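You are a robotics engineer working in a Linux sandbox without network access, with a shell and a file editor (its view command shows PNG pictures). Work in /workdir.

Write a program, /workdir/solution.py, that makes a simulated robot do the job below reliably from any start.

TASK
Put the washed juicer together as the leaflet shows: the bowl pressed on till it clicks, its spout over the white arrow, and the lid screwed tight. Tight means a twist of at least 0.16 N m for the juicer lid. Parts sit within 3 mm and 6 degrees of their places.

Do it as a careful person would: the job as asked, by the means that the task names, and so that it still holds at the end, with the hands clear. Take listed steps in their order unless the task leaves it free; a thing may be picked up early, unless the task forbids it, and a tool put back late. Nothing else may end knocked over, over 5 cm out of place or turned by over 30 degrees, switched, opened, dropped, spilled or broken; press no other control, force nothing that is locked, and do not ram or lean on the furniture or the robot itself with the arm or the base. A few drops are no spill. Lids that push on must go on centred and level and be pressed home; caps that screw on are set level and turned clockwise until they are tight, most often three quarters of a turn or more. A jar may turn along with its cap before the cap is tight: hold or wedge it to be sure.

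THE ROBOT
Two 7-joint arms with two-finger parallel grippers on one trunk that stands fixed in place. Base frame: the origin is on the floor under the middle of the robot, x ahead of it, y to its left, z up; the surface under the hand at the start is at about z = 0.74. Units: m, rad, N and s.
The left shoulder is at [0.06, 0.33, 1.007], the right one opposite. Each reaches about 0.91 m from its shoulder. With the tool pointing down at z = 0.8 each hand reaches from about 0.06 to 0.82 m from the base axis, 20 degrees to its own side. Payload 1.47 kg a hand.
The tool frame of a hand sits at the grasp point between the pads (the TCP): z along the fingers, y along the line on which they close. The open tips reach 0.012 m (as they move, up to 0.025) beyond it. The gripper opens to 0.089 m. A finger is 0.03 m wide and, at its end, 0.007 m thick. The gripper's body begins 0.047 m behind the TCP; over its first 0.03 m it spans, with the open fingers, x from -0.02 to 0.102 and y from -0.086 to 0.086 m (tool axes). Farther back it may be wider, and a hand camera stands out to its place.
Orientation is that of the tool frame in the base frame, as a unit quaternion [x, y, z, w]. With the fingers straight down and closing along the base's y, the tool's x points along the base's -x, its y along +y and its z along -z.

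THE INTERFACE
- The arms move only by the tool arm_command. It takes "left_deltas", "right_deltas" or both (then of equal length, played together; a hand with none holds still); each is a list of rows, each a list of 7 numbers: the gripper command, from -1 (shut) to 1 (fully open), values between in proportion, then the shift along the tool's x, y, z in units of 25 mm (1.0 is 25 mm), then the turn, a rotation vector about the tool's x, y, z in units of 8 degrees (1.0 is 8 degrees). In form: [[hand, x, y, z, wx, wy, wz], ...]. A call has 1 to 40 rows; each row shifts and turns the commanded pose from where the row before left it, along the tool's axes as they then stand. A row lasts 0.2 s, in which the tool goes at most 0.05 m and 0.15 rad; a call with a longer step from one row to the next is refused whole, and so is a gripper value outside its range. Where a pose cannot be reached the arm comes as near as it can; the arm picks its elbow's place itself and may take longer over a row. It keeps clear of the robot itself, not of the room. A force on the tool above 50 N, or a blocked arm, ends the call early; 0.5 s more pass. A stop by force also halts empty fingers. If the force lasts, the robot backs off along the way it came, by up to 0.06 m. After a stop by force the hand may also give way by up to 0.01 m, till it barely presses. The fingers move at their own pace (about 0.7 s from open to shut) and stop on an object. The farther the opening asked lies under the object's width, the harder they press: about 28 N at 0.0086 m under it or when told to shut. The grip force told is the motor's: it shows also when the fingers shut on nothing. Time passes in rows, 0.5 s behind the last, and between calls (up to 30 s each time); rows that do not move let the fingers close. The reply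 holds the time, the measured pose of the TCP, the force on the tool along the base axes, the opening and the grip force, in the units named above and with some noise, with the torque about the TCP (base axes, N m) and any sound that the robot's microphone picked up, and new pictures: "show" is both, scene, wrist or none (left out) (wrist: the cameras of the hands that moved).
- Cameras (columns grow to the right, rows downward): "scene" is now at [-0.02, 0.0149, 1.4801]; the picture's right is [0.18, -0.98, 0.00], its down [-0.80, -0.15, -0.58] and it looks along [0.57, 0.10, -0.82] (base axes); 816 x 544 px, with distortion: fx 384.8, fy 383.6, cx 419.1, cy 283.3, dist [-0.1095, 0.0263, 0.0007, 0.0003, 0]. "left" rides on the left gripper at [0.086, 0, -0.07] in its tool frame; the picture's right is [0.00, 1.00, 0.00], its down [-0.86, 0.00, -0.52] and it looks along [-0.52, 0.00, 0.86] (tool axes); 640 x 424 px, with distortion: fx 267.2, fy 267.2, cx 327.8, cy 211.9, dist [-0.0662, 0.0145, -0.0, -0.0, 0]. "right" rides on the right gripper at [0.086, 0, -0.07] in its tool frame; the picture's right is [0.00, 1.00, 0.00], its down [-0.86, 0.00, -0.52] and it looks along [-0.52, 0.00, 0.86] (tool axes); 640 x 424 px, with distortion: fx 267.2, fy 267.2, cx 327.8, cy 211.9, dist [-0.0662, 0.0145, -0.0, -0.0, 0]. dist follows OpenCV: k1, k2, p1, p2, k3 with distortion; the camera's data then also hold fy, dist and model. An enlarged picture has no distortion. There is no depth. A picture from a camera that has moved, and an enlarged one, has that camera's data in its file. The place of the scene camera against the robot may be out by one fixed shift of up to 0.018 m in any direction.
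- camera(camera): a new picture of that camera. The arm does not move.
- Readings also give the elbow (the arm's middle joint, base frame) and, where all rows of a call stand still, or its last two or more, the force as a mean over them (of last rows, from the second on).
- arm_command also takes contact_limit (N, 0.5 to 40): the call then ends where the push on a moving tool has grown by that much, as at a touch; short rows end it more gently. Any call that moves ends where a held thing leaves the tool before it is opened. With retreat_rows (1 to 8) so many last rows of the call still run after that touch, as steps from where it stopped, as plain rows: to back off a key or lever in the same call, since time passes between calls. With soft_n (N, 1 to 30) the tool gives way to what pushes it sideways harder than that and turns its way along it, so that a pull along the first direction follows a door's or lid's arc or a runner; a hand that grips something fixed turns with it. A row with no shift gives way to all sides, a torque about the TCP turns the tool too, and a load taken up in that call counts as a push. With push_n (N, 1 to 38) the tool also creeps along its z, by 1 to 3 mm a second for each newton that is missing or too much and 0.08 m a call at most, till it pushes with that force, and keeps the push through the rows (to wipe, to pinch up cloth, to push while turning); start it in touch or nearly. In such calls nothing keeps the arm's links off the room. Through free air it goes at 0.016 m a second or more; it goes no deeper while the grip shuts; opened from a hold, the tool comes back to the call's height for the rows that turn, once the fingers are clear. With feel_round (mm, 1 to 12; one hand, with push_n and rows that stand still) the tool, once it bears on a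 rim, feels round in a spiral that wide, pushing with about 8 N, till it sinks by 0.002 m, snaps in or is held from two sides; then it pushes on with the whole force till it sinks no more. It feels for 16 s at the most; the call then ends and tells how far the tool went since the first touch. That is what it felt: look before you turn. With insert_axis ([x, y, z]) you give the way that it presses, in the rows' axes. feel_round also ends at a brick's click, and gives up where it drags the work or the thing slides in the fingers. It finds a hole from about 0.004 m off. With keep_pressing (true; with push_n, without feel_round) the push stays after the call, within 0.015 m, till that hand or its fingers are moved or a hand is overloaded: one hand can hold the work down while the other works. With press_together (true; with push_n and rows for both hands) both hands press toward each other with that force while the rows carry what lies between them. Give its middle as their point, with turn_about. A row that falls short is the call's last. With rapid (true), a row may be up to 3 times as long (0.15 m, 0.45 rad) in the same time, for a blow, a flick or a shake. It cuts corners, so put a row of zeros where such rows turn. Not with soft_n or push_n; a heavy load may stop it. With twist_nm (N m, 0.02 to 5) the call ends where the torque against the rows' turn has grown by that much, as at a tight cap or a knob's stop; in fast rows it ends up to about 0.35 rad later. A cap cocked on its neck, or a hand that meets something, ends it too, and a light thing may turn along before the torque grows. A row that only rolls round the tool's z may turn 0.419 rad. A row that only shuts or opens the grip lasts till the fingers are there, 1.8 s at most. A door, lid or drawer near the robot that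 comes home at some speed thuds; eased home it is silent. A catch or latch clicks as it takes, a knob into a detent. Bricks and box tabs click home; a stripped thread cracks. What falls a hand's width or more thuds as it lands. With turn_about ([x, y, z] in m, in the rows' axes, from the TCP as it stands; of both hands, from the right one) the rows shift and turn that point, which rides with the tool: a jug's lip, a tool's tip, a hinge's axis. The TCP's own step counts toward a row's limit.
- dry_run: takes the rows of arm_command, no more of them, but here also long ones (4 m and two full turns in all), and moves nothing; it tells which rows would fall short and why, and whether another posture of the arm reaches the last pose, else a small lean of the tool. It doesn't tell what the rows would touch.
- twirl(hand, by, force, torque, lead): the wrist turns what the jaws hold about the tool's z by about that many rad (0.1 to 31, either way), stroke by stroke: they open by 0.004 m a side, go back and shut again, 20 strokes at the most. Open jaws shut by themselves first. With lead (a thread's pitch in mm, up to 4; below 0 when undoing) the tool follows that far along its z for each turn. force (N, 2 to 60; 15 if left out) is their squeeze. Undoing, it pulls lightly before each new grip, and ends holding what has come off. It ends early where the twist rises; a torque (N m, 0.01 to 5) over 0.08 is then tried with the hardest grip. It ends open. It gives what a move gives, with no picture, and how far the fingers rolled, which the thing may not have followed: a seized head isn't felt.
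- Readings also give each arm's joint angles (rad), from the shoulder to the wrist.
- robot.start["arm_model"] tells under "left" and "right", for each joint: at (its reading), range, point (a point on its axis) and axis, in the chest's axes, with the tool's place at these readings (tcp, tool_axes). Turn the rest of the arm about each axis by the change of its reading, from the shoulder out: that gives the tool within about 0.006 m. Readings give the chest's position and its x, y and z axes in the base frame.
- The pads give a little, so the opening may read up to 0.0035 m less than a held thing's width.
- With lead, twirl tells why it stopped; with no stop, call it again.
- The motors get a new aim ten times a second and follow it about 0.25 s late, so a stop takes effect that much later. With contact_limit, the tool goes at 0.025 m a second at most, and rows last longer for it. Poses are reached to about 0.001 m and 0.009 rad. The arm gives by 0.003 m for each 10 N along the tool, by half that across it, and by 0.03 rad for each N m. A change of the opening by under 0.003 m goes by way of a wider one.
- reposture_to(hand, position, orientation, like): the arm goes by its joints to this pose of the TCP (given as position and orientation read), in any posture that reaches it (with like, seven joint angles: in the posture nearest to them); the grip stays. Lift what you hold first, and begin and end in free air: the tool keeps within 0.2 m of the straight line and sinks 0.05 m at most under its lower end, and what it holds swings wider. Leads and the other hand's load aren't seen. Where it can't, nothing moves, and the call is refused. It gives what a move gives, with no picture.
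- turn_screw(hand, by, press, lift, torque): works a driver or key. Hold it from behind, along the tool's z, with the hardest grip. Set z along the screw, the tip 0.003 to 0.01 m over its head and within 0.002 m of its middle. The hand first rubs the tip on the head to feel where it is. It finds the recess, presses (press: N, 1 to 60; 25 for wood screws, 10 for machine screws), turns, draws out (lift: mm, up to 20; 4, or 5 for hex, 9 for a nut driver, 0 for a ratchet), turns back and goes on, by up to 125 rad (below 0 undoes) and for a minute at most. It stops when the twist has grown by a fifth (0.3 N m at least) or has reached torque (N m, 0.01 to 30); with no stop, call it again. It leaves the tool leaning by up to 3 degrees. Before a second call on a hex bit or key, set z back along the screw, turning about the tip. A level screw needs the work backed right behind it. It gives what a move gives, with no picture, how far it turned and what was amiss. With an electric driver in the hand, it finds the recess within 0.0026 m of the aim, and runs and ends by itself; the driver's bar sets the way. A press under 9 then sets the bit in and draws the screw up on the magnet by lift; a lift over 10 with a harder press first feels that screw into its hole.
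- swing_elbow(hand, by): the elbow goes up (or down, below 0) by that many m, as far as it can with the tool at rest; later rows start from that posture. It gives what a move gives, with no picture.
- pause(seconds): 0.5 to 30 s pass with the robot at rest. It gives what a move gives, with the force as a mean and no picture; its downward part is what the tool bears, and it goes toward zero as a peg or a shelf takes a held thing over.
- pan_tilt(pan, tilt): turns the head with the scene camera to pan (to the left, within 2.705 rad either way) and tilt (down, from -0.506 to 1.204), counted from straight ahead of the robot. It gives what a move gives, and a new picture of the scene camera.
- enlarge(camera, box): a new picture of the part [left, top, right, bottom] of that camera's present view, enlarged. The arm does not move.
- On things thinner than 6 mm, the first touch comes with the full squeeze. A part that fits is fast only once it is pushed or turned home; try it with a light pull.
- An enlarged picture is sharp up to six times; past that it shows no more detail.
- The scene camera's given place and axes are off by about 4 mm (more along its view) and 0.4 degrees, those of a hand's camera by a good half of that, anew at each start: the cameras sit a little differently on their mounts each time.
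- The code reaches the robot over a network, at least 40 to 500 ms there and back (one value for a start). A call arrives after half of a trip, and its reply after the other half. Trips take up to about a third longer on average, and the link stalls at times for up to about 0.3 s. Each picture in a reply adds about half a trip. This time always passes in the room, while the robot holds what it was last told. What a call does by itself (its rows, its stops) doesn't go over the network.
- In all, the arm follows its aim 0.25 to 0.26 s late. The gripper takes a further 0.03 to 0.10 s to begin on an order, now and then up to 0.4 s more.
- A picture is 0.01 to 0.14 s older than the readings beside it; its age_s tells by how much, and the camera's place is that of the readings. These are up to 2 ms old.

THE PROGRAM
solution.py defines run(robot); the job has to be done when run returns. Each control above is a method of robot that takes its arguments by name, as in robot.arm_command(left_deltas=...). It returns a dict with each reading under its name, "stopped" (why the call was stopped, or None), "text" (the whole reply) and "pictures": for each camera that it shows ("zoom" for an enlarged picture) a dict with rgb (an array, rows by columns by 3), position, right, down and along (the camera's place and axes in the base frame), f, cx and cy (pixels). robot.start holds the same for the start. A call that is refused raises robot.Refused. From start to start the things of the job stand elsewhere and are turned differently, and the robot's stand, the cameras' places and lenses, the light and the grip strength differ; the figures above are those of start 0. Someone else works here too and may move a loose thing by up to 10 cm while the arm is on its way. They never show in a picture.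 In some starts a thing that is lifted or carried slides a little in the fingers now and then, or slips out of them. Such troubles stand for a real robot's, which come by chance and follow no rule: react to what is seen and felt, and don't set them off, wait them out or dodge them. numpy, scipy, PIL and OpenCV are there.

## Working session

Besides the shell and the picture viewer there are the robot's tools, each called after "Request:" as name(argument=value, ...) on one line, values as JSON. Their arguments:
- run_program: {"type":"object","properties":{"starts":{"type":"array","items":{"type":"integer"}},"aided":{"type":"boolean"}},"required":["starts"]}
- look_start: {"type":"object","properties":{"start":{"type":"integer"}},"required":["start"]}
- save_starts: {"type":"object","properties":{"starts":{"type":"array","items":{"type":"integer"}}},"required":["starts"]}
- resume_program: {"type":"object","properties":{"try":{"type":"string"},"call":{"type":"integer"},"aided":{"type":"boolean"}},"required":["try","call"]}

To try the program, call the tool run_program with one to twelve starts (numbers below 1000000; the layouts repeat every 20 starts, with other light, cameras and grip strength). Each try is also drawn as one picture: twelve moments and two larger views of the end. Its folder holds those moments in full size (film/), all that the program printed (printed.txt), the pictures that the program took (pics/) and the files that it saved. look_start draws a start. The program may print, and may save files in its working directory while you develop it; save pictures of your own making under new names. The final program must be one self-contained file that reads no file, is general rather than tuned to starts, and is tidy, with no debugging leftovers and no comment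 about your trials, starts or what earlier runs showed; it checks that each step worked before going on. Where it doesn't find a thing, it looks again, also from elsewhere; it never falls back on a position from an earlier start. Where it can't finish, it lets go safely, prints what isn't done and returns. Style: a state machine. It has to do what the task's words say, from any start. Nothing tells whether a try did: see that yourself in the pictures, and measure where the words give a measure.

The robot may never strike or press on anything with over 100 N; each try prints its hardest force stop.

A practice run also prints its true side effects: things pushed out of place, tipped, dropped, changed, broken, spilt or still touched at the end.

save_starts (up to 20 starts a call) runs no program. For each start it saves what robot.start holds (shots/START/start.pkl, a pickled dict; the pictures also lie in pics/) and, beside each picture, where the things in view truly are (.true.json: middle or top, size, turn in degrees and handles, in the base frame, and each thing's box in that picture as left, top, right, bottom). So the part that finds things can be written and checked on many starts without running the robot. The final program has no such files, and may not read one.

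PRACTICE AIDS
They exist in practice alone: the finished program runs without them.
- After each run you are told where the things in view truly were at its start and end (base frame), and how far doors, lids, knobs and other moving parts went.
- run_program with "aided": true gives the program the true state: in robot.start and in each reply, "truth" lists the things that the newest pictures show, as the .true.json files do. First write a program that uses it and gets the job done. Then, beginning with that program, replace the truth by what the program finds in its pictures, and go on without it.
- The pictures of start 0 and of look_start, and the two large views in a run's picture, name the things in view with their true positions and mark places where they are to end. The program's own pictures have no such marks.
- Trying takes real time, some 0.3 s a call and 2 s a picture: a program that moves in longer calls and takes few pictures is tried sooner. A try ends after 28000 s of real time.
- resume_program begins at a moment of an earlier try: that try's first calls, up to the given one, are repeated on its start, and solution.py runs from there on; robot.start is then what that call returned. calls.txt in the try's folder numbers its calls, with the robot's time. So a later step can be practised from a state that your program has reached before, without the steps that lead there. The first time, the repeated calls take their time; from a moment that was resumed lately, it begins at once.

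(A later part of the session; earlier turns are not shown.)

```bash
cd /workdir && sed -n 1060,1580p solution.py
```

```text
        self.base = Part('motor', MOTOR, RED, 0.55)
        self.nozzles, self.faults = [], []
        self.head_shift = np.zeros(3)
        self.table = self.plan = self.scene = None
        self.arrow_known = False
        self.rounds = self.misses = self.lid_turn = 0

    def run(self):
        state = self.survey
        while state:
            try:
                state = state()
            except (Trouble, self.robot.Refused, cv2.error, np.linalg.LinAlgError) as trouble:
                print(f'{state.__name__}: {trouble}')
                self.rounds += 1
                state = self.report if self.rounds > self.MAX_ROUNDS + 4 else self.recover

    # ------------------------------------------------------------ what is known

    @property
    def part(self):
        return self.todo[0]

    @property
    def axis(self):
        return self.base.X[:3, 3]

    @property
    def bowl_caught(self):
        """The bowl's catch snaps as it takes, and pops as it lets go."""
        return self.sounds[-1:] == ['snap']

    def things(self, without=None):
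        return [(p.shape, p.X) for p in (self.base, *self.todo) if p is not without and p.X is not None]

    def loose(self):
        """The parts whose turn is still to come."""
        return [(p.shape, p.X) for p in self.todo[1:] if p.X is not None]

    def planner(self):
        stack = [(self.base.shape, self.base.X)] + [(NOZZLE, self.base.X @ X) for X in self.nozzles]
        return Planner(self.table, self.part, self.loose(), stack)

    def height_over_seat(self):
        return (self.arm.T @ inverse(self.plan.grasp))[2, 3] - TABLE - self.part.seat

    def use(self, arm):
        for other in self.arms:
            if other is not arm:
                other.park()
        self.arm = arm

    # ------------------------------------------------------------ looking

    def turn_head(self, pan):
        self.scene = View(self.robot.pan_tilt(pan=pan, tilt=self.HEAD_TILT)['pictures']['scene'])
        self.scene.T = moved(self.scene.T, self.head_shift)
        return self.scene

    def enlarged(self, points):
        uv = np.clip(self.scene.project(points), 0, self.scene.size)
        box = [int(edge) for edge in (*uv.min(0), *uv.max(0))]
        view = View(self.robot.enlarge(camera='scene', box=box)['pictures']['zoom'])
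        view.T = moved(view.T, self.head_shift)
        return view

    def possible(self, part, spots, within):
        """Whether the part may be at these spots: on the table, near enough to where it was, and not ruled out."""
        def distance(spot):
            return np.linalg.norm(spots[..., :2] - spot[:2], axis=-1)

        near, far = (self.table.edge, self.table.leaflet) if self.table else self.WORKSPACE[[0, -1], 0]
        area = (spots[..., 0] > near) & (spots[..., 0] < far)
        if part.X is not None:
            area &= distance(part.X[:3, 3]) < within
        return area & (sum(distance(spot) < 0.04 for spot in part.missed_at) < 2)

    def locate(self, view, part, doubt, fallen=False, within=math.inf):
        """Finds the part in the view, first where it was, then standing elsewhere, then, if asked, fallen over."""
        others, shape = self.things(part), part.shape
        matches = [] if part.X is None else [follow_up(view, shape, part.X, others, doubt)]
        if not part.shown(best_of(matches), 0.8):
            spots = blobs(view, shape, part.colour, others, self.possible(part, PLAN, within))
            matches.append(find_standing(view, shape, spots, others))
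            if fallen and not part.shown(best_of(matches), 0.9):
                tumbled = [find_fallen(view, shape, spots[:4], others)]
                if self.possible(part, self.axis, within):
                    tumbled.append(find_on_top(view, shape, self.base.shape, self.base.X, part.seat))
                matches += [match for match in tumbled if part.shown(match, 0.75)
                            and self.possible(part, place(match.X, shape.middle), within)]
        for match in sorted(filter(part.shown, matches), key=lambda match: -match.score):
            X = match.X if part.X is None else swung_onto(part.X, match.X)
            stayed = part.X is not None and displacement(shape, part.X, X) < 5 * MM
            angle, seen = 0.0, 1.0
            if shape is BOWL:
                angle, seen = spout_turn(view, X, self.loose(), 30 * DEG if stayed else math.inf)
            if seen > 0.3 or stayed:
                part.X = X @ pose(R=rz(angle * (seen > 0.3)))
                return True
        return False

    def watch(self, doubt):
        """Looks at the part from the hand till it is seen at rest. Returns how far it is from where it was."""
        part, first, unseen = self.part, self.part.X, 0
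        for _ in range(6):
            before = part.X
            if not self.locate(self.arm.look(), part, doubt, fallen=tilt(first) > 10 * DEG, within=0.15):
                unseen += 1
                if unseen == 2:
                    break
            elif displacement(part.shape, before, part.X) < 1.5 * doubt:
                return displacement(part.shape, first, part.X)
        if unseen == 2 and tilt(first) > 10 * DEG:
            part.missed_at += (place(part.X, part.shape.middle),)
        raise Trouble(f'the {part.name} is not where it was')

    def look_in_hand(self):
        """Measures anew how the part sits in the fingers."""
        part, arm = self.part, self.arm
        view = arm.look()
        X, by_wall = arm.T @ inverse(self.plan.grasp), self.plan.grip.radius > 0
        match = follow_in_hand(view, part.shape, X, arm.T, by_wall)
        if not part.shown(match, 0.85) or displacement(part.shape, X, match.X) > 4 * MM:
            wide = follow_in_hand(view, part.shape, X, arm.T, by_wall, 3)
            match = best_of(follow_in_hand(view, part.shape, Y, arm.T, by_wall) for Y in (match.X, wide.X))
        if not part.shown(match, 0.55):
            raise Trouble(f'the {part.name} has shifted in the fingers')
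        X = match.X
        if part.shape is BOWL and self.plan.seating:
            angle, seen = spout_turn(view, X, self.loose(), 12 * DEG)
            X = X @ pose(R=rz(angle * (seen > 0.25)))
        self.plan.grasp = inverse(X) @ arm.T
        return view, X

    # ------------------------------------------------------------ states: finding things

    def survey(self):
        for arm in (self.arm, *self.arms):
            arm.park()
        if not self.todo or self.rounds > self.MAX_ROUNDS:
            return self.report
        self.turn_head(0.0)
        view, before = self.enlarged(self.WORKSPACE), self.base.X
        if not self.locate(view, self.base, 5 * MM):
            if not any(self.locate(self.turn_head(pan), self.base, 5 * MM) for pan in (0.4, -0.4)):
                raise Trouble('the motor is not to be seen')
        if before is not None and apart(before, self.base.X) < 8 * MM:
            self.base.X = before
        elif self.base.shape is MOTOR:
            self.arrow_known = False
        for part in sorted(self.todo, key=lambda p: -p.shape.radius):
            self.locate(view, part, 5 * MM, fallen=part is self.part and self.rounds >= 1)
        if not self.arrow_known:
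            return self.read_arrow
        if any(arm.correction is None for arm in self.arms):
            return self.calibrate_hands
        self.table = Table(view, self.base.X, self.things(), self.table)
        return self.search if self.part.X is None else self.choose

    def read_arrow(self):
        view = self.enlarged(place(self.base.X, 1.2 * MOTOR.cage - 0.01 * UP))
        match = fit(view, MOTOR, self.base.X, freedoms((2 * MM, 2 * MM, 15 * MM), axes=view.T[:3, :3]), rounds=4)
        angle, seen = arrow_turn(view, match.X)
        if self.base.shown(match):
            self.head_shift = self.head_shift + (TABLE - match.X[2, 3]) * UP
            self.base.X = pose([*match.X[:2, 3], TABLE], match.X[:3, :3])
            if seen > 0.3:
                self.base.X, self.arrow_known = self.base.X @ pose(R=rz(angle)), True
        return self.calibrate_hands

    def calibrate_hands(self):
        """Each hand camera looks at the motor from three sides, which shows how it sits on its mount."""
        for arm in self.arms:
            if arm.correction is not None and self.arrow_known:
                continue
            self.use(arm)
            views = []
            for roll, back in ((-2.2, 0.0), (0.0, 0.05), (2.2, 0.0)):
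                arm.follow(arm.route(arm.T, viewpoint(arm, self.axis + BOWL_SEAT * UP, 0.105 + back, roll, back), 0.95))
                views.append(arm.look())
            correction, X, seen = calibrate(views, self.base.X)
            if seen < 0.8 * self.base.edges:
                raise Trouble('the motor has moved')
            if arm is self.arms[0] and arm.correction is None:
                self.head_shift = self.head_shift + X[:3, 3] - self.axis
            arm.correction, self.base.X = correction, X
            angle, seen = max((arrow_turn(view, X) for view in views), key=lambda found: found[1])
            if seen > 0.3 and not self.arrow_known:
                self.base.X, self.arrow_known = X @ pose(R=rz(angle)), True
        if not self.arrow_known:
            raise Trouble('the arrow is not to be seen')
        return self.survey

    def search(self):
        """Looks for the part to both sides with the head, then round the juicer with the hands."""
        for pan in (0.0, 0.35, -0.35):
            self.turn_head(pan)
            if self.locate(self.enlarged(self.WORKSPACE @ rz(pan).T), self.part, 5 * MM, fallen=True):
                return self.choose
        for arm in self.arms:
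            self.use(arm)
            side = np.sign(arm.shoulder[1])
            for ahead, aside, roll in ((0.06, 0.15, 2.0), (0.06, 0.15, -2.0), (-0.12, 0.15, 0.0), (0.0, 0.3, 0.0)):
                T = viewpoint(arm, self.axis + [ahead, side * aside, 0], 0.27, side * roll)
                path = self.planner().free_path(arm, arm.T, T, arm.width)
                if path:
                    arm.follow(path)
                    if self.locate(arm.look(), self.part, 5 * MM, fallen=True):
                        return self.choose
        self.part.missed_at = ()
        self.rounds += self.MAX_ROUNDS // 2
        raise Trouble(f'the {self.part.name} is not to be seen')

    # ------------------------------------------------------------ states: fetching a part

    def choose(self):
        planner, seat = self.planner(), moved(self.base.X, self.part.seat * UP)
        for plans in (planner.to_seat(self.arms, seat), planner.to_table(self.arms)):
            for plan in cheapest(plans, 15):
                if planner.workable(plan):
                    self.plan, self.misses = plan, 0
                    self.part.tried += (self.part.X @ plan.grasp,)
                    self.use(plan.arm)
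                    return self.approach
        self.rounds += 2
        raise Trouble(f'no way to take hold of the {self.part.name}')

    def approach(self):
        arm, plan = self.arm, self.plan
        path = self.planner().free_path(arm, arm.T, hover(arm, self.part.X @ plan.grasp), plan.grip.opening)
        if not path:
            raise Trouble('the way to the part is not free')
        arm.set_opening(plan.grip.opening)
        arm.follow(path)
        return self.plan_anew() if self.watch(8 * MM) > 12 * MM else self.close_in

    def close_in(self):
        arm, part, grasp = self.arm, self.part, self.plan.grasp
        for _ in range(4):
            if arm.feel(arm.within_reach(backed(part.X @ grasp, 0.04)), 5):
                raise Trouble('the hand touched something')
            shift = self.watch(3 * MM)
            if shift < 12 * MM:
                arm.follow([arm.within_reach(backed(part.X @ grasp, 0.035))])
                touched = arm.feel(part.X @ grasp, 4)
                shift = self.watch(3 * MM)
                off = place(inverse(part.X @ grasp), arm.T[:3, 3])
                if shift < 4 * MM and np.linalg.norm(off) < 6 * MM:
                    return self.take_hold
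                arm.follow([arm.within_reach(backed(arm.T, 0.04))], 0.015)
                if touched and shift < 4 * MM:
                    raise Trouble('the fingers touched something')
            if shift > 12 * MM:
                return self.plan_anew()
        raise Trouble(f'the {part.name} does not stay in place')

    def plan_anew(self):
        self.arm.follow([self.arm.within_reach(backed(self.arm.T, 0, max(0.0, TABLE + 0.16 - self.arm.T[2, 3])))])
        self.rounds += 0.25
        return self.survey if self.rounds > self.MAX_ROUNDS else self.choose

    def take_hold(self):
        arm, part, plan = self.arm, self.part, self.plan
        arm.move_fingers(0)
        if not 0.5 * plan.grip.width < arm.width < plan.grip.width + 9 * MM or arm.width < plan.grip.width - 9 * MM:
            raise Trouble(f'the fingers did not close on the {part.name}')
        match = follow_up(arm.look(), part.shape, part.X, self.things(part), 2 * MM)
        part.X = match.X if part.shown(match, 0.7) else part.X
        plan.grasp, arm.holding = inverse(part.X) @ arm.T, plan.grip.width
        if arm.feel(backed(arm.T, 0, 8 * MM), 8):
            if plan.seating and abs(self.height_over_seat()) < part.slack + 4 * MM:
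                return self.fasten
            raise Trouble(f'the {part.name} is stuck')
        return self.carry

    def carry(self):
        arm, plan, planner = self.arm, self.plan, self.planner()
        above = planner.above_goal(plan)
        beside = arm.within_reach(moved(above, -0.07 * above[:3, 0] * [1, 1, 0]))
        for end in (beside, above) if plan.seating else (above,):
            path = planner.carry_path(arm, arm.T, end, plan.grasp, plan.grip.width)
            if path and (end is above or arm.can_follow(path + [above])):
                arm.follow(path, 0.03)
                return self.align if plan.seating else self.set_down
        raise Trouble(f'the way for the {self.part.name} is not free')

    def set_down(self):
        arm, plan = self.arm, self.plan
        self.look_in_hand()
        for height in (0.02, -6 * MM):
            if arm.feel(arm.within_reach(backed(plan.goal @ plan.grasp, 0, height)), 3):
                break
        return self.let_go

    def let_go(self):
        self.arm.move_fingers(self.plan.grip.opening)
        self.arm.follow([self.arm.within_reach(backed(self.arm.T, 0.05))], 0.015)
        self.part.X = None
        self.rounds += 1
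        return self.survey

    # ------------------------------------------------------------ states: putting a part in

    def align(self):
        """Measures the part and the stack in one picture, so that the errors of camera and arm cancel."""
        arm, plan, base = self.arm, self.plan, self.base
        view, X = self.look_in_hand()
        match = follow_up(view, base.shape, base.X, [(self.part.shape, X)], 2.5 * MM)
        if base.shown(match, 0.5):
            base.X = pose([*match.X[:2, 3], TABLE], base.X[:3, :3])
        elif not self.misses:
            raise Trouble('the juicer is not where it was')
        plan.goal = pose([*self.axis[:2], TABLE + self.part.seat], plan.goal[:3, :3])
        heights = [base.shape.height - self.part.seat + 0.012] + [0.012] * (self.part.shape is BOWL)
        for height in heights:
            T = backed(plan.goal @ plan.grasp, 0, height)
            if height == heights[0]:
                arm.follow(arm.route(arm.T, T, T[2, 3]), 0.02)
            elif arm.feel(T, 4):
                break
            self.look_in_hand()
            arm.follow([arm.within_reach(backed(plan.goal @ plan.grasp, 0, height - 2 * MM))], 0.02)
        return self.insert

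    def insert(self):
        """Lowers the part till it touches. Where that is too early, it aims anew, and in the end feels round."""
        arm, plan = self.arm, self.plan
        for last in (False, False, True):
            arm.feel(backed(plan.goal @ plan.grasp, 0, -4 * MM), 4)
            height = self.height_over_seat()
            if height < self.part.slack:
                return self.fasten
            if not last:
                arm.follow([backed(arm.T, 0, 6 * MM)], 4 * MM)
            elif self.misses:
                arm.press(8, 3, feel_round=4)
            if plan.grip.radius:
                self.look_in_hand()
            if not last:
                arm.follow([backed(plan.goal @ plan.grasp, 0, height + 4 * MM)], 4 * MM)
        return self.fasten if self.height_over_seat() < self.part.slack else self.try_again

    def try_again(self):
        self.misses += 1
        if self.arm.feel(self.arm.within_reach(backed(self.arm.T, 0, self.planner().above_goal(self.plan)[2, 3]
                                                      - self.arm.T[2, 3])), 10):
            raise Trouble(f'the {self.part.name} is stuck')
        if self.misses > 2:
            raise Trouble(f'the {self.part.name} does not go in')
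        return self.carry

    def fasten(self):
        return {BOWL: self.press_bowl, AUGER: self.key_auger, LID: self.screw_lid}.get(self.part.shape, self.release)

    def press_bowl(self):
        for force in (12, 20, 30):
            if not self.bowl_caught:
                self.arm.press(force, 6)
        return self.release if self.bowl_caught else self.try_again

    def key_auger(self):
        """Turns the auger under a light push till it drops onto the shaft and meets it, then back into its play."""
        arm = self.arm
        sign = max((-1, 1), key=lambda sign: arm.room_to_turn(sign, self.axis, arm.ROLL))
        for feel_round in (False, True):
            if feel_round:
                arm.press(8, 3, feel_round=3)
                sign = -sign
            room = min(arm.room_to_turn(sign, self.axis, arm.ROLL), 70 * DEG)
            if arm.twist(sign * room, 3 * DEG, self.axis, push_n=5, soft_n=1, twist_nm=0.12):
                arm.twist(-sign * 19 * DEG, 4 * DEG, self.axis, still=4, push_n=5, soft_n=1)
            if self.height_over_seat() < 5 * MM:
                return self.release
        return self.try_again

    def screw_lid(self):
        """Turns the lid slowly under a light push. The hand gives way, since a side load levers the bowl off."""
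        arm = self.arm
        while self.lid_turn < 4 * math.pi:
            if self.lid_turn > math.pi and not self.bowl_caught:
                return self.refit_bowl
            if arm.room_to_turn(-1, self.axis, arm.ROLL - 0.4) < 15 * DEG:
                self.grip_lid_anew(1)
            room, before = arm.room_to_turn(-1, self.axis, arm.ROLL - 0.4), heading(arm.T)
            met = arm.twist(-room, 3.5 * DEG, self.axis, push_n=5, soft_n=1, twist_nm=0.14)
            self.lid_turn += max((before - heading(arm.T) + 0.2) % (2 * math.pi) - 0.2, 30 * DEG)
            if met:
                return self.tighten_lid
        return self.unscrew_lid

    def tighten_lid(self):
        arm = self.arm
        for _ in range(12):
            if not self.bowl_caught:
                break
            if arm.room_to_turn(-1, self.axis, arm.ROLL) < 4 * DEG:
                self.grip_lid_anew(1)
            arm.twist(-2 * DEG, DEG, self.axis, still=3)
            if arm.torque[2] + np.cross(arm.T[:3, 3] - self.axis, arm.force)[2] > self.TIGHT:
                return self.release if self.height_over_seat() < 3.5 * MM else self.unscrew_lid
        return self.screw_lid

    def unscrew_lid(self):
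        arm = self.arm
        while self.lid_turn > -0.5:
            if arm.room_to_turn(1, self.axis, arm.ROLL - 0.4) < 15 * DEG:
                self.grip_lid_anew(-1)
            room = min(arm.room_to_turn(1, self.axis, arm.ROLL - 0.4), self.lid_turn + 0.6)
            arm.twist(room, 3.5 * DEG, self.axis, push_n=2, soft_n=1)
            self.lid_turn -= max(room, 15 * DEG)
        self.lid_turn = 0.0
        return self.try_again

    def grip_lid_anew(self, sign):
        """Opens, turns the hand that way and shuts it again, in stages, since a knock can free the bowl's catch."""
        arm, width = self.arm, self.arm.width
        pads = place(arm.T, PAD * UP)
        angle = sign * min(arm.room_to_turn(sign, pads, arm.ROLL), math.pi)
        path = [turned(arm.T, share * angle * UP, pads) for share in np.linspace(0, 1, 23)]
        arm.move_fingers(width + 0.018)
        arm.follow(path)
        arm.follow(path[-1:])
        for opening in (width + 4.2 * MM, width + 0.7 * MM, 0):
            arm.move_fingers(opening, soft_n=1)
        arm.holding = self.plan.grip.width

    def refit_bowl(self):
        """Lifts the loosened bowl a little by the lid, turns its spout back over the arrow and presses it on."""
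        arm, low = self.arm, self.arm.T[2, 3]
        for _ in range(5):
            if arm.T[2, 3] < low + 3 * MM:
                arm.follow([backed(arm.T, 0, 4 * MM)])
        for _ in range(2):
            view = self.enlarged(place(self.base.X, 2 * MOTOR.cage - 0.04 * UP))
            angle, seen = max((spout_turn(view, moved(self.base.X, (BOWL_SEAT + lift * MM) * UP)) for lift in range(7)),
                              key=lambda found: found[1])
            if seen > 0.3 and abs(angle) > 1.5 * DEG:
                back = -angle % (2 * math.pi)
                arm.twist(back if back < arm.room_to_turn(1, self.axis, arm.ROLL) else back - 2 * math.pi,
                          3.5 * DEG, self.axis, soft_n=1)
        arm.feel(backed(arm.T, 0, low - 4 * MM - arm.T[2, 3]), 6)
        if not self.bowl_caught:
            arm.press(12, 6, soft_n=1)
        if not self.bowl_caught:
            raise Trouble('the bowl has come off its catch')
        self.lid_turn = min(self.lid_turn, 2 * math.pi)
        return self.screw_lid

    def release(self):
        arm = self.arm
        arm.move_fingers(self.plan.grip.width + 0.016)
        arm.follow([backed(arm.T, 0, 0.03), arm.within_reach(backed(arm.T, 0, 0.06))], 0.015)
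        return self.check

    def check(self):
        part, base, view = self.part, self.base, self.arm.look()
        match = fit(view, part.shape, self.plan.goal, tumbling(self.plan.goal, 2 * MM, 2 * MM, 1.5 * DEG),
                    [(base.shape, base.X)])
        if not part.shown(match, 0.45) or displacement(part.shape, self.plan.goal, match.X) > 5 * MM:
            raise Trouble(f'the {part.name} does not sit in its place')
        if part.shape is BOWL:
            angle, seen = spout_turn(view, self.plan.goal, self.loose(), 12 * DEG)
            if seen > 0.3 and abs(angle) > 6 * DEG:
                self.faults.append('the spout is not over the arrow')
            self.nozzles = [moved(X, part.seat * UP) for X in NOZZLE_POSES]
        base.shape, base.edges = base.shape.carrying(part.shape, part.seat), min(base.edges, part.edges)
        self.todo.pop(0)
        self.rounds = 0
        return self.survey

    # ------------------------------------------------------------ states: when something went wrong

    def recover(self):
        arm = self.arm
        if arm.holding and not self.plan.seating:
            return self.lower
        if arm.holding and apart(arm.T @ inverse(self.plan.grasp), self.plan.goal) > self.part.slack + 4 * MM:
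            return self.put_back
        if self.plan and self.todo and not arm.parked:
            self.part.X = None
            arm.move_fingers(self.plan.grip.opening)
            arm.feel(arm.within_reach(backed(arm.T, 0.035, 0.015)), 15)
        return self.survey

    def put_back(self):
        arm, planner, held = self.arm, self.planner(), self.plan
        held.seating = False
        for plan in cheapest(planner.set_downs(arm, held.grip, held.grasp, planner.spots()), 4):
            path = planner.carry_path(arm, arm.T, planner.above_goal(plan), plan.grasp, plan.grip.width)
            if path and arm.can_follow(path):
                if arm.feel(arm.within_reach(backed(arm.T, 0, 0.01)), 10):
                    break
                self.plan = plan
                return self.carry
        return self.lower

    def lower(self):
        """Lowers what is held straight down until it rests on something."""
        self.arm.feel(backed(self.arm.T, 0, TABLE + 0.03 - self.arm.T[2, 3]), 3)
        return self.let_go

    def report(self):
        faults = self.faults + [f'the {part.name} is not in its place' for part in self.todo]
        if self.nozzles and not self.bowl_caught:
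            faults.append('the bowl has come off its catch')
        print('Not done: ' + '; '.join(faults) + '.' if faults else 'The juicer is put together.')


def viewpoint(arm, point, distance, roll, back=0.0):
    """A pose of the hand that far from the point and aimed at it, leaning no more than its reach asks."""
    toward = azimuth(point - arm.shoulder)
    for lean in np.arange(0, 55, 5) * DEG:
        R = turn(lean * level(toward - math.pi / 2)) @ rz(toward + math.pi + roll) @ DOWN
        T = pose(point - distance * R[:, 2] - back * R[:, 0], R)
        if arm.spare(T) > 0.02:
            break
    return arm.within_reach(T)


def run(robot):
    Assembly(robot).run()
```

Request:
run_program(starts=[112,113,114,115,116,117,118,119,120,121,122,123])

```text
start 112: the program ran to its end; ended at 373 s after 173 calls; force stops 0; side effects: none; picture: runs/047_start112/film.png
truly, at the start (base frame, m): juicer sieve middle [0.685, -0.149, 0.771], turned -51.0 degrees; juicer auger middle [0.512, -0.168, 0.773], turned 129.0 degrees; juicer pusher middle [0.498, -0.052, 0.773], turned 42.0 degrees; juicer bowl middle [0.723, 0.172, 0.772], turned -93.0 degrees; juicer lid middle [0.51, 0.182, 0.782], turned 165.0 degrees; juicer motor middle [0.62, 0.025, 0.802], turned -90.0 degrees; blue bottle hood middle [0.515, 0.415, 0.762], turned 90.0 degrees; pink bottle hood middle [0.605, 0.415, 0.762], turned 90.0 degrees
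truly, at the end (base frame, m): juicer sieve middle [0.62, 0.024, 0.87], turned -65.0 degrees; juicer pusher middle [0.621, 0.024, 0.947], turned 162.0 degrees; juicer bowl middle [0.599, 0.014, 0.857], turned -90.0 degrees; juicer lid middle [0.62, 0.025, 0.922], turned 141.0 degrees; yellow bottle collar middle [0.505, 0.505, 0.751], turned 90.0 degrees; blue bottle hood middle [0.515, 0.415, 0.762], turned 90.0 degrees; filter seal middle [0.58, -0.765, 0.76], turned 90.0 degrees; mineral cartridge middle [0.655, -0.625, 0.785], turned 90.0 degrees; blue bottle collar middle [0.595, 0.505, 0.751], turned 90.0 degrees; filter seal middle [0.58, -0.84, 0.76], turned 90.0 degrees; baby bottle caddy middle [0.645, 0.725, 0.76], turned -90.0 degrees; pink bottle hood middle [0.605, 0.415, 0.762], turned 90.0 degrees; seal board middle [0.58, -0.84, 0.749], turned -90.0 degrees; sediment cartridge middle [0.705, -0.555, 0.785], turned 90.0 degrees
The juicer is put together.

start 113: the program ran to its end; ended at 342 s after 199 calls; force stops 0; side effects: none; picture: runs/047_start113/film.png
truly, at the start (base frame, m): juicer sieve middle [0.726, -0.136, 0.771], turned -161.0 degrees; juicer auger middle [0.74, 0.086, 0.773], turned 157.0 degrees; juicer pusher middle [0.561, -0.143, 0.773], turned -19.0 degrees; juicer bowl middle [0.544, 0.252, 0.772], turned 111.0 degrees; juicer lid middle [0.436, -0.068, 0.782], turned -35.0 degrees; juicer motor middle [0.62, 0.025, 0.802], turned -90.0 degrees; blue bottle hood middle [0.515, 0.415, 0.762], turned 90.0 degrees; pink bottle hood middle [0.605, 0.415, 0.762], turned 90.0 degrees
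truly, at the end (base frame, m): juicer sieve middle [0.62, 0.025, 0.87], turned -145.0 degrees; juicer pusher middle [0.621, 0.025, 0.947], turned 11.0 degrees; juicer bowl middle [0.599, 0.014, 0.857], turned -90.0 degrees; juicer lid middle [0.62, 0.025, 0.922], turned 17.0 degrees; yellow bottle collar middle [0.505, 0.505, 0.751], turned 90.0 degrees; blue bottle hood middle [0.515, 0.415, 0.762], turned 90.0 degrees; filter seal middle [0.58, -0.765, 0.76], turned 90.0 degrees; mineral cartridge middle [0.655, -0.625, 0.785], turned 90.0 degrees; blue bottle collar middle [0.595, 0.505, 0.751], turned 90.0 degrees; filter seal middle [0.58, -0.84, 0.76], turned 90.0 degrees; baby bottle caddy middle [0.645, 0.725, 0.76], turned -90.0 degrees; pink bottle hood middle [0.605, 0.415, 0.762], turned 90.0 degrees; seal board middle [0.58, -0.84, 0.749], turned -90.0 degrees; sediment cartridge middle [0.705, -0.555, 0.785], turned 90.0 degrees
carry: the part slipped out of the fingers
The juicer is put together.

start 114: the program ran to its end; ended at 310 s after 182 calls; force stops 0; side effects: none; picture: runs/047_start114/film.png
truly, at the start (base frame, m): juicer sieve middle [0.7, -0.126, 0.771], turned 95.0 degrees; juicer auger middle [0.448, -0.184, 0.773], turned -107.0 degrees; juicer pusher middle [0.703, -0.225, 0.773], turned -114.0 degrees; juicer bowl middle [0.661, 0.148, 0.772], turned 7.0 degrees; juicer lid middle [0.486, 0.128, 0.782], turned -37.0 degrees; blue bottle hood middle [0.465, 0.315, 0.762], turned 90.0 degrees; pink bottle hood middle [0.555, 0.315, 0.762], turned 90.0 degrees; juicer motor middle [0.57, -0.075, 0.802], turned -90.0 degrees; yellow bottle hood middle [0.645, 0.315, 0.762], turned 90.0 degrees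; yellow bottle collar middle [0.455, 0.405, 0.751], turned 90.0 degrees; blue bottle collar middle [0.545, 0.405, 0.751], turned 90.0 degrees
truly, at the end (base frame, m): juicer sieve middle [0.57, -0.074, 0.87], turned 108.0 degrees; juicer auger middle [0.57, -0.075, 0.877], turned -88.0 degrees; juicer pusher middle [0.571, -0.074, 0.947], turned -115.0 degrees; juicer bowl middle [0.549, -0.086, 0.857], turned -89.0 degrees; juicer lid middle [0.57, -0.075, 0.922], turned -51.0 degrees; mineral cartridge middle [0.605, -0.725, 0.785], turned 90.0 degrees; baby bottle caddy middle [0.595, 0.625, 0.76], turned -90.0 degrees; yellow bottle collar middle [0.455, 0.405, 0.751], turned 90.0 degrees; sediment cartridge middle [0.655, -0.655, 0.785], turned 90.0 degrees; blue baby bottle middle [0.465, 0.925, 0.8], turned -130.0 degrees; blue bottle collar middle [0.545, 0.405, 0.751], turned 90.0 degrees; filter seal middle [0.53, -0.865, 0.76], turned 90.0 degrees; blue bottle hood middle [0.465, 0.315, 0.762], turned 90.0 degrees; pink baby bottle middle [0.55, 0.925, 0.8], turned 90.0 degrees
survey: it found no way there; nothing moved
The juicer is put together.

start 115: the program ran to its end; ended at 403 s after 201 calls; force stops 0; side effects: none; picture: runs/047_start115/film.png
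truly, at the start (base frame, m): juicer sieve middle [0.628, -0.066, 0.771], turned 17.0 degrees; juicer auger middle [0.745, 0.012, 0.773], turned -56.0 degrees; juicer pusher middle [0.493, -0.013, 0.773], turned 2.0 degrees; juicer bowl middle [0.641, 0.336, 0.772], turned 174.0 degrees; juicer lid middle [0.473, 0.218, 0.782], turned -86.0 degrees; blue bottle hood middle [0.515, 0.465, 0.762], turned 90.0 degrees; juicer motor middle [0.62, 0.075, 0.802], turned -90.0 degrees
truly, at the end (base frame, m): juicer sieve middle [0.619, 0.074, 0.87], turned 46.0 degrees; juicer pusher middle [0.619, 0.075, 0.947], turned 68.0 degrees; juicer bowl middle [0.599, 0.064, 0.857], turned -90.0 degrees; juicer lid middle [0.62, 0.075, 0.922], turned -103.0 degrees; yellow bottle collar middle [0.505, 0.555, 0.751], turned 90.0 degrees; blue bottle hood middle [0.515, 0.465, 0.762], turned 90.0 degrees; filter seal middle [0.58, -0.715, 0.76], turned 90.0 degrees; blue bottle collar middle [0.595, 0.555, 0.751], turned 90.0 degrees; mineral cartridge middle [0.655, -0.575, 0.785], turned 90.0 degrees; filter seal middle [0.58, -0.79, 0.76], turned 90.0 degrees; pink bottle hood middle [0.605, 0.465, 0.762], turned 90.0 degrees; seal board middle [0.58, -0.79, 0.749], turned -90.0 degrees; filter seal middle [0.58, -0.865, 0.76], turned 90.0 degrees; baby bottle caddy middle [0.645, 0.775, 0.76], turned -90.0 degrees
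carry: the part slipped out of the fingers
The juicer is put together.

start 116: the program ran to its end; ended at 306 s after 178 calls; force stops 0; side effects: none; picture: runs/047_start116/film.png
truly, at the start (base frame, m): juicer sieve middle [0.683, -0.185, 0.771], turned -147.0 degrees; juicer auger middle [0.726, -0.061, 0.773], turned 122.0 degrees; juicer pusher middle [0.418, -0.096, 0.773], turned 23.0 degrees; juicer bowl middle [0.648, 0.183, 0.772], turned -151.0 degrees; juicer lid middle [0.425, 0.114, 0.782], turned -95.0 degrees; juicer motor middle [0.57, -0.025, 0.802], turned -90.0 degrees
truly, at the end (base frame, m): juicer sieve middle [0.571, -0.024, 0.87], turned -133.0 degrees; juicer pusher middle [0.57, -0.026, 0.947], turned -37.0 degrees; juicer bowl middle [0.549, -0.036, 0.857], turned -90.0 degrees; juicer lid middle [0.57, -0.025, 0.922], turned -103.0 degrees; yellow bottle collar middle [0.455, 0.455, 0.751], turned 90.0 degrees; mineral cartridge middle [0.605, -0.675, 0.785], turned 90.0 degrees; baby bottle caddy middle [0.595, 0.675, 0.76], turned -90.0 degrees; blue bottle collar middle [0.545, 0.455, 0.751], turned 90.0 degrees; filter seal middle [0.53, -0.815, 0.76], turned 90.0 degrees; blue bottle hood middle [0.465, 0.365, 0.762], turned 90.0 degrees; sediment cartridge middle [0.655, -0.605, 0.785], turned 90.0 degrees; pink bottle hood middle [0.555, 0.365, 0.762], turned 90.0 degrees; filter seal middle [0.53, -0.89, 0.76], turned 90.0 degrees; pink bottle collar middle [0.635, 0.455, 0.751], turned 90.0 degrees; blue baby bottle middle [0.465, 0.975, 0.8], turned -130.0 degrees; seal board middle [0.53, -0.89, 0.749], turned -90.0 degrees
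The juicer is put together.

start 117: the program ran to its end; ended at 321 s after 185 calls; force stops 0; side effects: none; picture: runs/047_start117/film.png
truly, at the start (base frame, m): juicer sieve middle [0.706, -0.281, 0.771], turned 2.0 degrees; juicer auger middle [0.546, -0.207, 0.773], turned 80.0 degrees; juicer pusher middle [0.548, -0.028, 0.773], turned 23.0 degrees; juicer bowl middle [0.697, 0.148, 0.772], turned -120.0 degrees; juicer lid middle [0.499, 0.136, 0.782], turned -99.0 degrees; juicer motor middle [0.67, -0.075, 0.802], turned -90.0 degrees
truly, at the end (base frame, m): juicer sieve middle [0.67, -0.076, 0.87], turned -12.0 degrees; juicer auger middle [0.67, -0.074, 0.877], turned 91.0 degrees; juicer pusher middle [0.669, -0.074, 0.947], turned 52.0 degrees; juicer bowl middle [0.649, -0.086, 0.857], turned -90.0 degrees; juicer lid middle [0.67, -0.075, 0.922], turned -110.0 degrees; yellow bottle collar middle [0.555, 0.405, 0.751], turned 90.0 degrees; blue baby bottle middle [0.565, 0.925, 0.8], turned -130.0 degrees
The juicer is put together.

start 118: the program ran to its end; ended at 336 s after 184 calls; force stops 0; side effects: none; picture: runs/047_start118/film.png
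truly, at the start (base frame, m): juicer sieve middle [0.696, -0.199, 0.771], turned -97.0 degrees; juicer auger middle [0.539, -0.206, 0.773], turned -146.0 degrees; juicer pusher middle [0.443, -0.148, 0.773], turned -138.0 degrees; juicer bowl middle [0.539, 0.215, 0.772], turned -47.0 degrees; juicer lid middle [0.407, -0.009, 0.782], turned -37.0 degrees; juicer motor middle [0.57, -0.025, 0.802], turned -90.0 degrees; blue bottle hood middle [0.465, 0.365, 0.762], turned 90.0 degrees; pink bottle hood middle [0.555, 0.365, 0.762], turned 90.0 degrees
truly, at the end (base frame, m): juicer sieve middle [0.57, -0.024, 0.87], turned -85.0 degrees; juicer auger middle [0.57, -0.025, 0.877], turned -100.0 degrees; juicer pusher middle [0.569, -0.024, 0.947], turned -109.0 degrees; juicer bowl middle [0.548, -0.036, 0.857], turned -91.0 degrees; juicer lid middle [0.57, -0.025, 0.922], turned -143.0 degrees; yellow bottle collar middle [0.455, 0.455, 0.751], turned 90.0 degrees; mineral cartridge middle [0.605, -0.675, 0.785], turned 90.0 degrees; baby bottle caddy middle [0.595, 0.675, 0.76], turned -90.0 degrees; filter seal middle [0.53, -0.815, 0.76], turned 90.0 degrees; blue bottle collar middle [0.545, 0.455, 0.751], turned 90.0 degrees; sediment cartridge middle [0.655, -0.605, 0.785], turned 90.0 degrees; blue bottle hood middle [0.465, 0.365, 0.762], turned 90.0 degrees; pink bottle hood middle [0.555, 0.365, 0.762], turned 90.0 degrees; filter seal middle [0.53, -0.89, 0.76], turned 90.0 degrees; pink bottle collar middle [0.635, 0.455, 0.751], turned 90.0 degrees; blue baby bottle middle [0.465, 0.975, 0.8], turned -130.0 degrees
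The juicer is put together.

start 119: the program ran to its end; ended at 324 s after 174 calls; force stops 0; side effects: none; picture: runs/047_start119/film.png
truly, at the start (base frame, m): juicer sieve middle [0.636, -0.216, 0.771], turned -172.0 degrees; juicer auger middle [0.448, -0.269, 0.773], turned -134.0 degrees; juicer pusher middle [0.535, -0.283, 0.773], turned 82.0 degrees; juicer bowl middle [0.62, 0.109, 0.772], turned 174.0 degrees; juicer lid middle [0.429, 0.203, 0.782], turned 18.0 degrees; juicer motor middle [0.57, -0.075, 0.802], turned -90.0 degrees; blue bottle hood middle [0.465, 0.315, 0.762], turned 90.0 degrees; pink bottle hood middle [0.555, 0.315, 0.762], turned 90.0 degrees; yellow bottle hood middle [0.645, 0.315, 0.762], turned 90.0 degrees; yellow bottle collar middle [0.455, 0.405, 0.751], turned 90.0 degrees; blue bottle collar middle [0.545, 0.405, 0.751], turned 90.0 degrees
truly, at the end (base frame, m): juicer sieve middle [0.569, -0.074, 0.87], turned -155.0 degrees; juicer auger middle [0.571, -0.075, 0.877], turned -147.0 degrees; juicer pusher middle [0.569, -0.074, 0.947], turned 112.0 degrees; juicer bowl middle [0.548, -0.086, 0.857], turned -91.0 degrees; juicer lid middle [0.57, -0.075, 0.922], turned -6.0 degrees; mineral cartridge middle [0.605, -0.725, 0.785], turned 90.0 degrees; baby bottle caddy middle [0.595, 0.625, 0.76], turned -90.0 degrees; yellow bottle collar middle [0.455, 0.405, 0.751], turned 90.0 degrees; sediment cartridge middle [0.655, -0.655, 0.785], turned 90.0 degrees; blue baby bottle middle [0.465, 0.925, 0.8], turned -130.0 degrees; blue bottle collar middle [0.545, 0.405, 0.751], turned 90.0 degrees; filter seal middle [0.53, -0.865, 0.76], turned 90.0 degrees; blue bottle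 hood middle [0.465, 0.315, 0.762], turned 90.0 degrees; pink baby bottle middle [0.55, 0.925, 0.8], turned 90.0 degrees
The juicer is put together.

start 120: the program ran to its end; ended at 167 s after 86 calls; force stops 0; side effects: none; picture: runs/047_start120/film.png
truly, at the start (base frame, m): juicer sieve middle [0.64, -0.172, 0.771], turned 91.0 degrees; juicer auger middle [0.716, -0.052, 0.773], turned -37.0 degrees; juicer pusher middle [0.43, -0.172, 0.773], turned 73.0 degrees; juicer bowl middle [0.569, 0.221, 0.772], turned 49.0 degrees; juicer lid middle [0.406, 0.021, 0.782], turned 59.0 degrees; juicer motor middle [0.57, -0.025, 0.802], turned -90.0 degrees; blue bottle hood middle [0.465, 0.365, 0.762], turned 90.0 degrees
truly, at the end (base frame, m): juicer sieve middle [0.57, -0.026, 0.87], turned 107.0 degrees; juicer auger middle [0.716, -0.052, 0.773], turned -37.0 degrees; juicer pusher middle [0.43, -0.172, 0.773], turned 73.0 degrees; juicer bowl middle [0.549, -0.036, 0.857], turned -90.0 degrees; juicer lid middle [0.406, 0.021, 0.782], turned 59.0 degrees; yellow bottle collar middle [0.455, 0.455, 0.751], turned 90.0 degrees; mineral cartridge middle [0.605, -0.675, 0.785], turned 90.0 degrees; baby bottle caddy middle [0.595, 0.675, 0.76], turned -90.0 degrees; filter seal middle [0.53, -0.815, 0.76], turned 90.0 degrees; blue bottle collar middle [0.545, 0.455, 0.751], turned 90.0 degrees; sediment cartridge middle [0.655, -0.605, 0.785], turned 90.0 degrees; blue bottle hood middle [0.465, 0.365, 0.762], turned 90.0 degrees; pink bottle hood middle [0.555, 0.365, 0.762], turned 90.0 degrees; filter seal middle [0.53, -0.89, 0.76], turned 90.0 degrees; pink bottle collar middle [0.635, 0.455, 0.751], turned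 90.0 degrees; blue baby bottle middle [0.465, 0.975, 0.8], turned -130.0 degrees
choose: no way to take hold of the auger
choose: no way to take hold of the auger
choose: no way to take hold of the auger
choose: no way to take hold of the auger
Not done: the auger is not in its place; the lid is not in its place; the pusher is not in its place.

start 121: the program ran to its end; ended at 316 s after 183 calls; force stops 0; side effects: none; picture: runs/047_start121/film.png
truly, at the start (base frame, m): juicer sieve middle [0.784, -0.091, 0.771], turned 125.0 degrees; juicer auger middle [0.531, -0.04, 0.773], turned 116.0 degrees; juicer pusher middle [0.496, 0.079, 0.773], turned -125.0 degrees; juicer bowl middle [0.732, 0.302, 0.772], turned -86.0 degrees; juicer lid middle [0.551, 0.251, 0.782], turned 72.0 degrees; juicer motor middle [0.67, 0.075, 0.802], turned -90.0 degrees
truly, at the end (base frame, m): juicer sieve middle [0.67, 0.075, 0.87], turned 114.0 degrees; juicer pusher middle [0.67, 0.074, 0.947], turned -110.0 degrees; juicer bowl middle [0.649, 0.064, 0.857], turned -90.0 degrees; juicer lid middle [0.67, 0.075, 0.922], turned 60.0 degrees; yellow bottle collar middle [0.555, 0.555, 0.751], turned 90.0 degrees; blue bottle hood middle [0.565, 0.465, 0.762], turned 90.0 degrees; filter seal middle [0.63, -0.715, 0.76], turned 90.0 degrees; blue bottle collar middle [0.645, 0.555, 0.751], turned 90.0 degrees; filter seal middle [0.63, -0.79, 0.76], turned 90.0 degrees; mineral cartridge middle [0.705, -0.575, 0.785], turned 90.0 degrees; pink bottle hood middle [0.655, 0.465, 0.762], turned 90.0 degrees; seal board middle [0.63, -0.79, 0.749], turned -90.0 degrees
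The juicer is put together.

start 122: the program ran to its end; ended at 297 s after 173 calls; force stops 0; side effects: none; picture: runs/047_start122/film.png
truly, at the start (base frame, m): juicer sieve middle [0.695, -0.195, 0.771], turned 19.0 degrees; juicer auger middle [0.524, -0.239, 0.773], turned 32.0 degrees; juicer pusher middle [0.436, -0.135, 0.773], turned -161.0 degrees; juicer bowl middle [0.622, 0.225, 0.772], turned 166.0 degrees; juicer lid middle [0.414, 0.059, 0.782], turned 72.0 degrees; juicer motor middle [0.57, -0.025, 0.802], turned -90.0 degrees; blue bottle hood middle [0.465, 0.365, 0.762], turned 90.0 degrees
truly, at the end (base frame, m): juicer sieve middle [0.57, -0.024, 0.87], turned 33.0 degrees; juicer auger middle [0.57, -0.025, 0.877], turned 27.0 degrees; juicer pusher middle [0.569, -0.024, 0.947], turned -132.0 degrees; juicer bowl middle [0.548, -0.036, 0.857], turned -91.0 degrees; juicer lid middle [0.57, -0.025, 0.922], turned 33.0 degrees; yellow bottle collar middle [0.455, 0.455, 0.751], turned 90.0 degrees; mineral cartridge middle [0.605, -0.675, 0.785], turned 90.0 degrees; baby bottle caddy middle [0.595, 0.675, 0.76], turned -90.0 degrees; filter seal middle [0.53, -0.815, 0.76], turned 90.0 degrees; blue bottle collar middle [0.545, 0.455, 0.751], turned 90.0 degrees; blue bottle hood middle [0.465, 0.365, 0.762], turned 90.0 degrees; sediment cartridge middle [0.655, -0.605, 0.785], turned 90.0 degrees; pink bottle hood middle [0.555, 0.365, 0.762], turned 90.0 degrees; filter seal middle [0.53, -0.89, 0.76], turned 90.0 degrees; pink bottle collar middle [0.635, 0.455, 0.751], turned 90.0 degrees; blue baby bottle middle [0.465, 0.975, 0.8], turned -130.0 degrees
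The juicer is put together.

start 123: the program ran to its end; ended at 313 s after 174 calls; force stops 0; side effects: none; picture: runs/047_start123/film.png
truly, at the start (base frame, m): juicer sieve middle [0.411, 0.052, 0.771], turned -40.0 degrees; juicer auger middle [0.594, -0.04, 0.773], turned -14.0 degrees; juicer pusher middle [0.482, -0.071, 0.773], turned -97.0 degrees; juicer bowl middle [0.63, 0.342, 0.772], turned -73.0 degrees; juicer lid middle [0.457, 0.344, 0.782], turned 169.0 degrees; juicer motor middle [0.57, 0.075, 0.802], turned -90.0 degrees; blue bottle hood middle [0.465, 0.465, 0.762], turned 90.0 degrees; pink bottle hood middle [0.555, 0.465, 0.762], turned 90.0 degrees; yellow bottle collar middle [0.455, 0.555, 0.751], turned 90.0 degrees; yellow bottle hood middle [0.645, 0.465, 0.762], turned 90.0 degrees
truly, at the end (base frame, m): juicer sieve middle [0.569, 0.076, 0.87], turned -22.0 degrees; juicer pusher middle [0.57, 0.076, 0.947], turned -112.0 degrees; juicer bowl middle [0.549, 0.064, 0.857], turned -90.0 degrees; juicer lid middle [0.57, 0.075, 0.922], turned 143.0 degrees; yellow bottle collar middle [0.455, 0.555, 0.751], turned 90.0 degrees; blue bottle hood middle [0.465, 0.465, 0.762], turned 90.0 degrees; filter seal middle [0.53, -0.715, 0.76], turned 90.0 degrees; blue bottle collar middle [0.545, 0.555, 0.751], turned 90.0 degrees; mineral cartridge middle [0.605, -0.575, 0.785], turned 90.0 degrees; pink bottle hood middle [0.555, 0.465, 0.762], turned 90.0 degrees; filter seal middle [0.53, -0.79, 0.76], turned 90.0 degrees; seal board middle [0.53, -0.79, 0.749], turned -90.0 degrees; sediment cartridge middle [0.655, -0.505, 0.785], turned 90.0 degrees; baby bottle caddy middle [0.595, 0.775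, 0.76], turned -90.0 degrees; pink bottle collar middle [0.635, 0.555, 0.751], turned 90.0 degrees; filter seal middle [0.53, -0.865, 0.76], turned 90.0 degrees
The juicer is put together.
```

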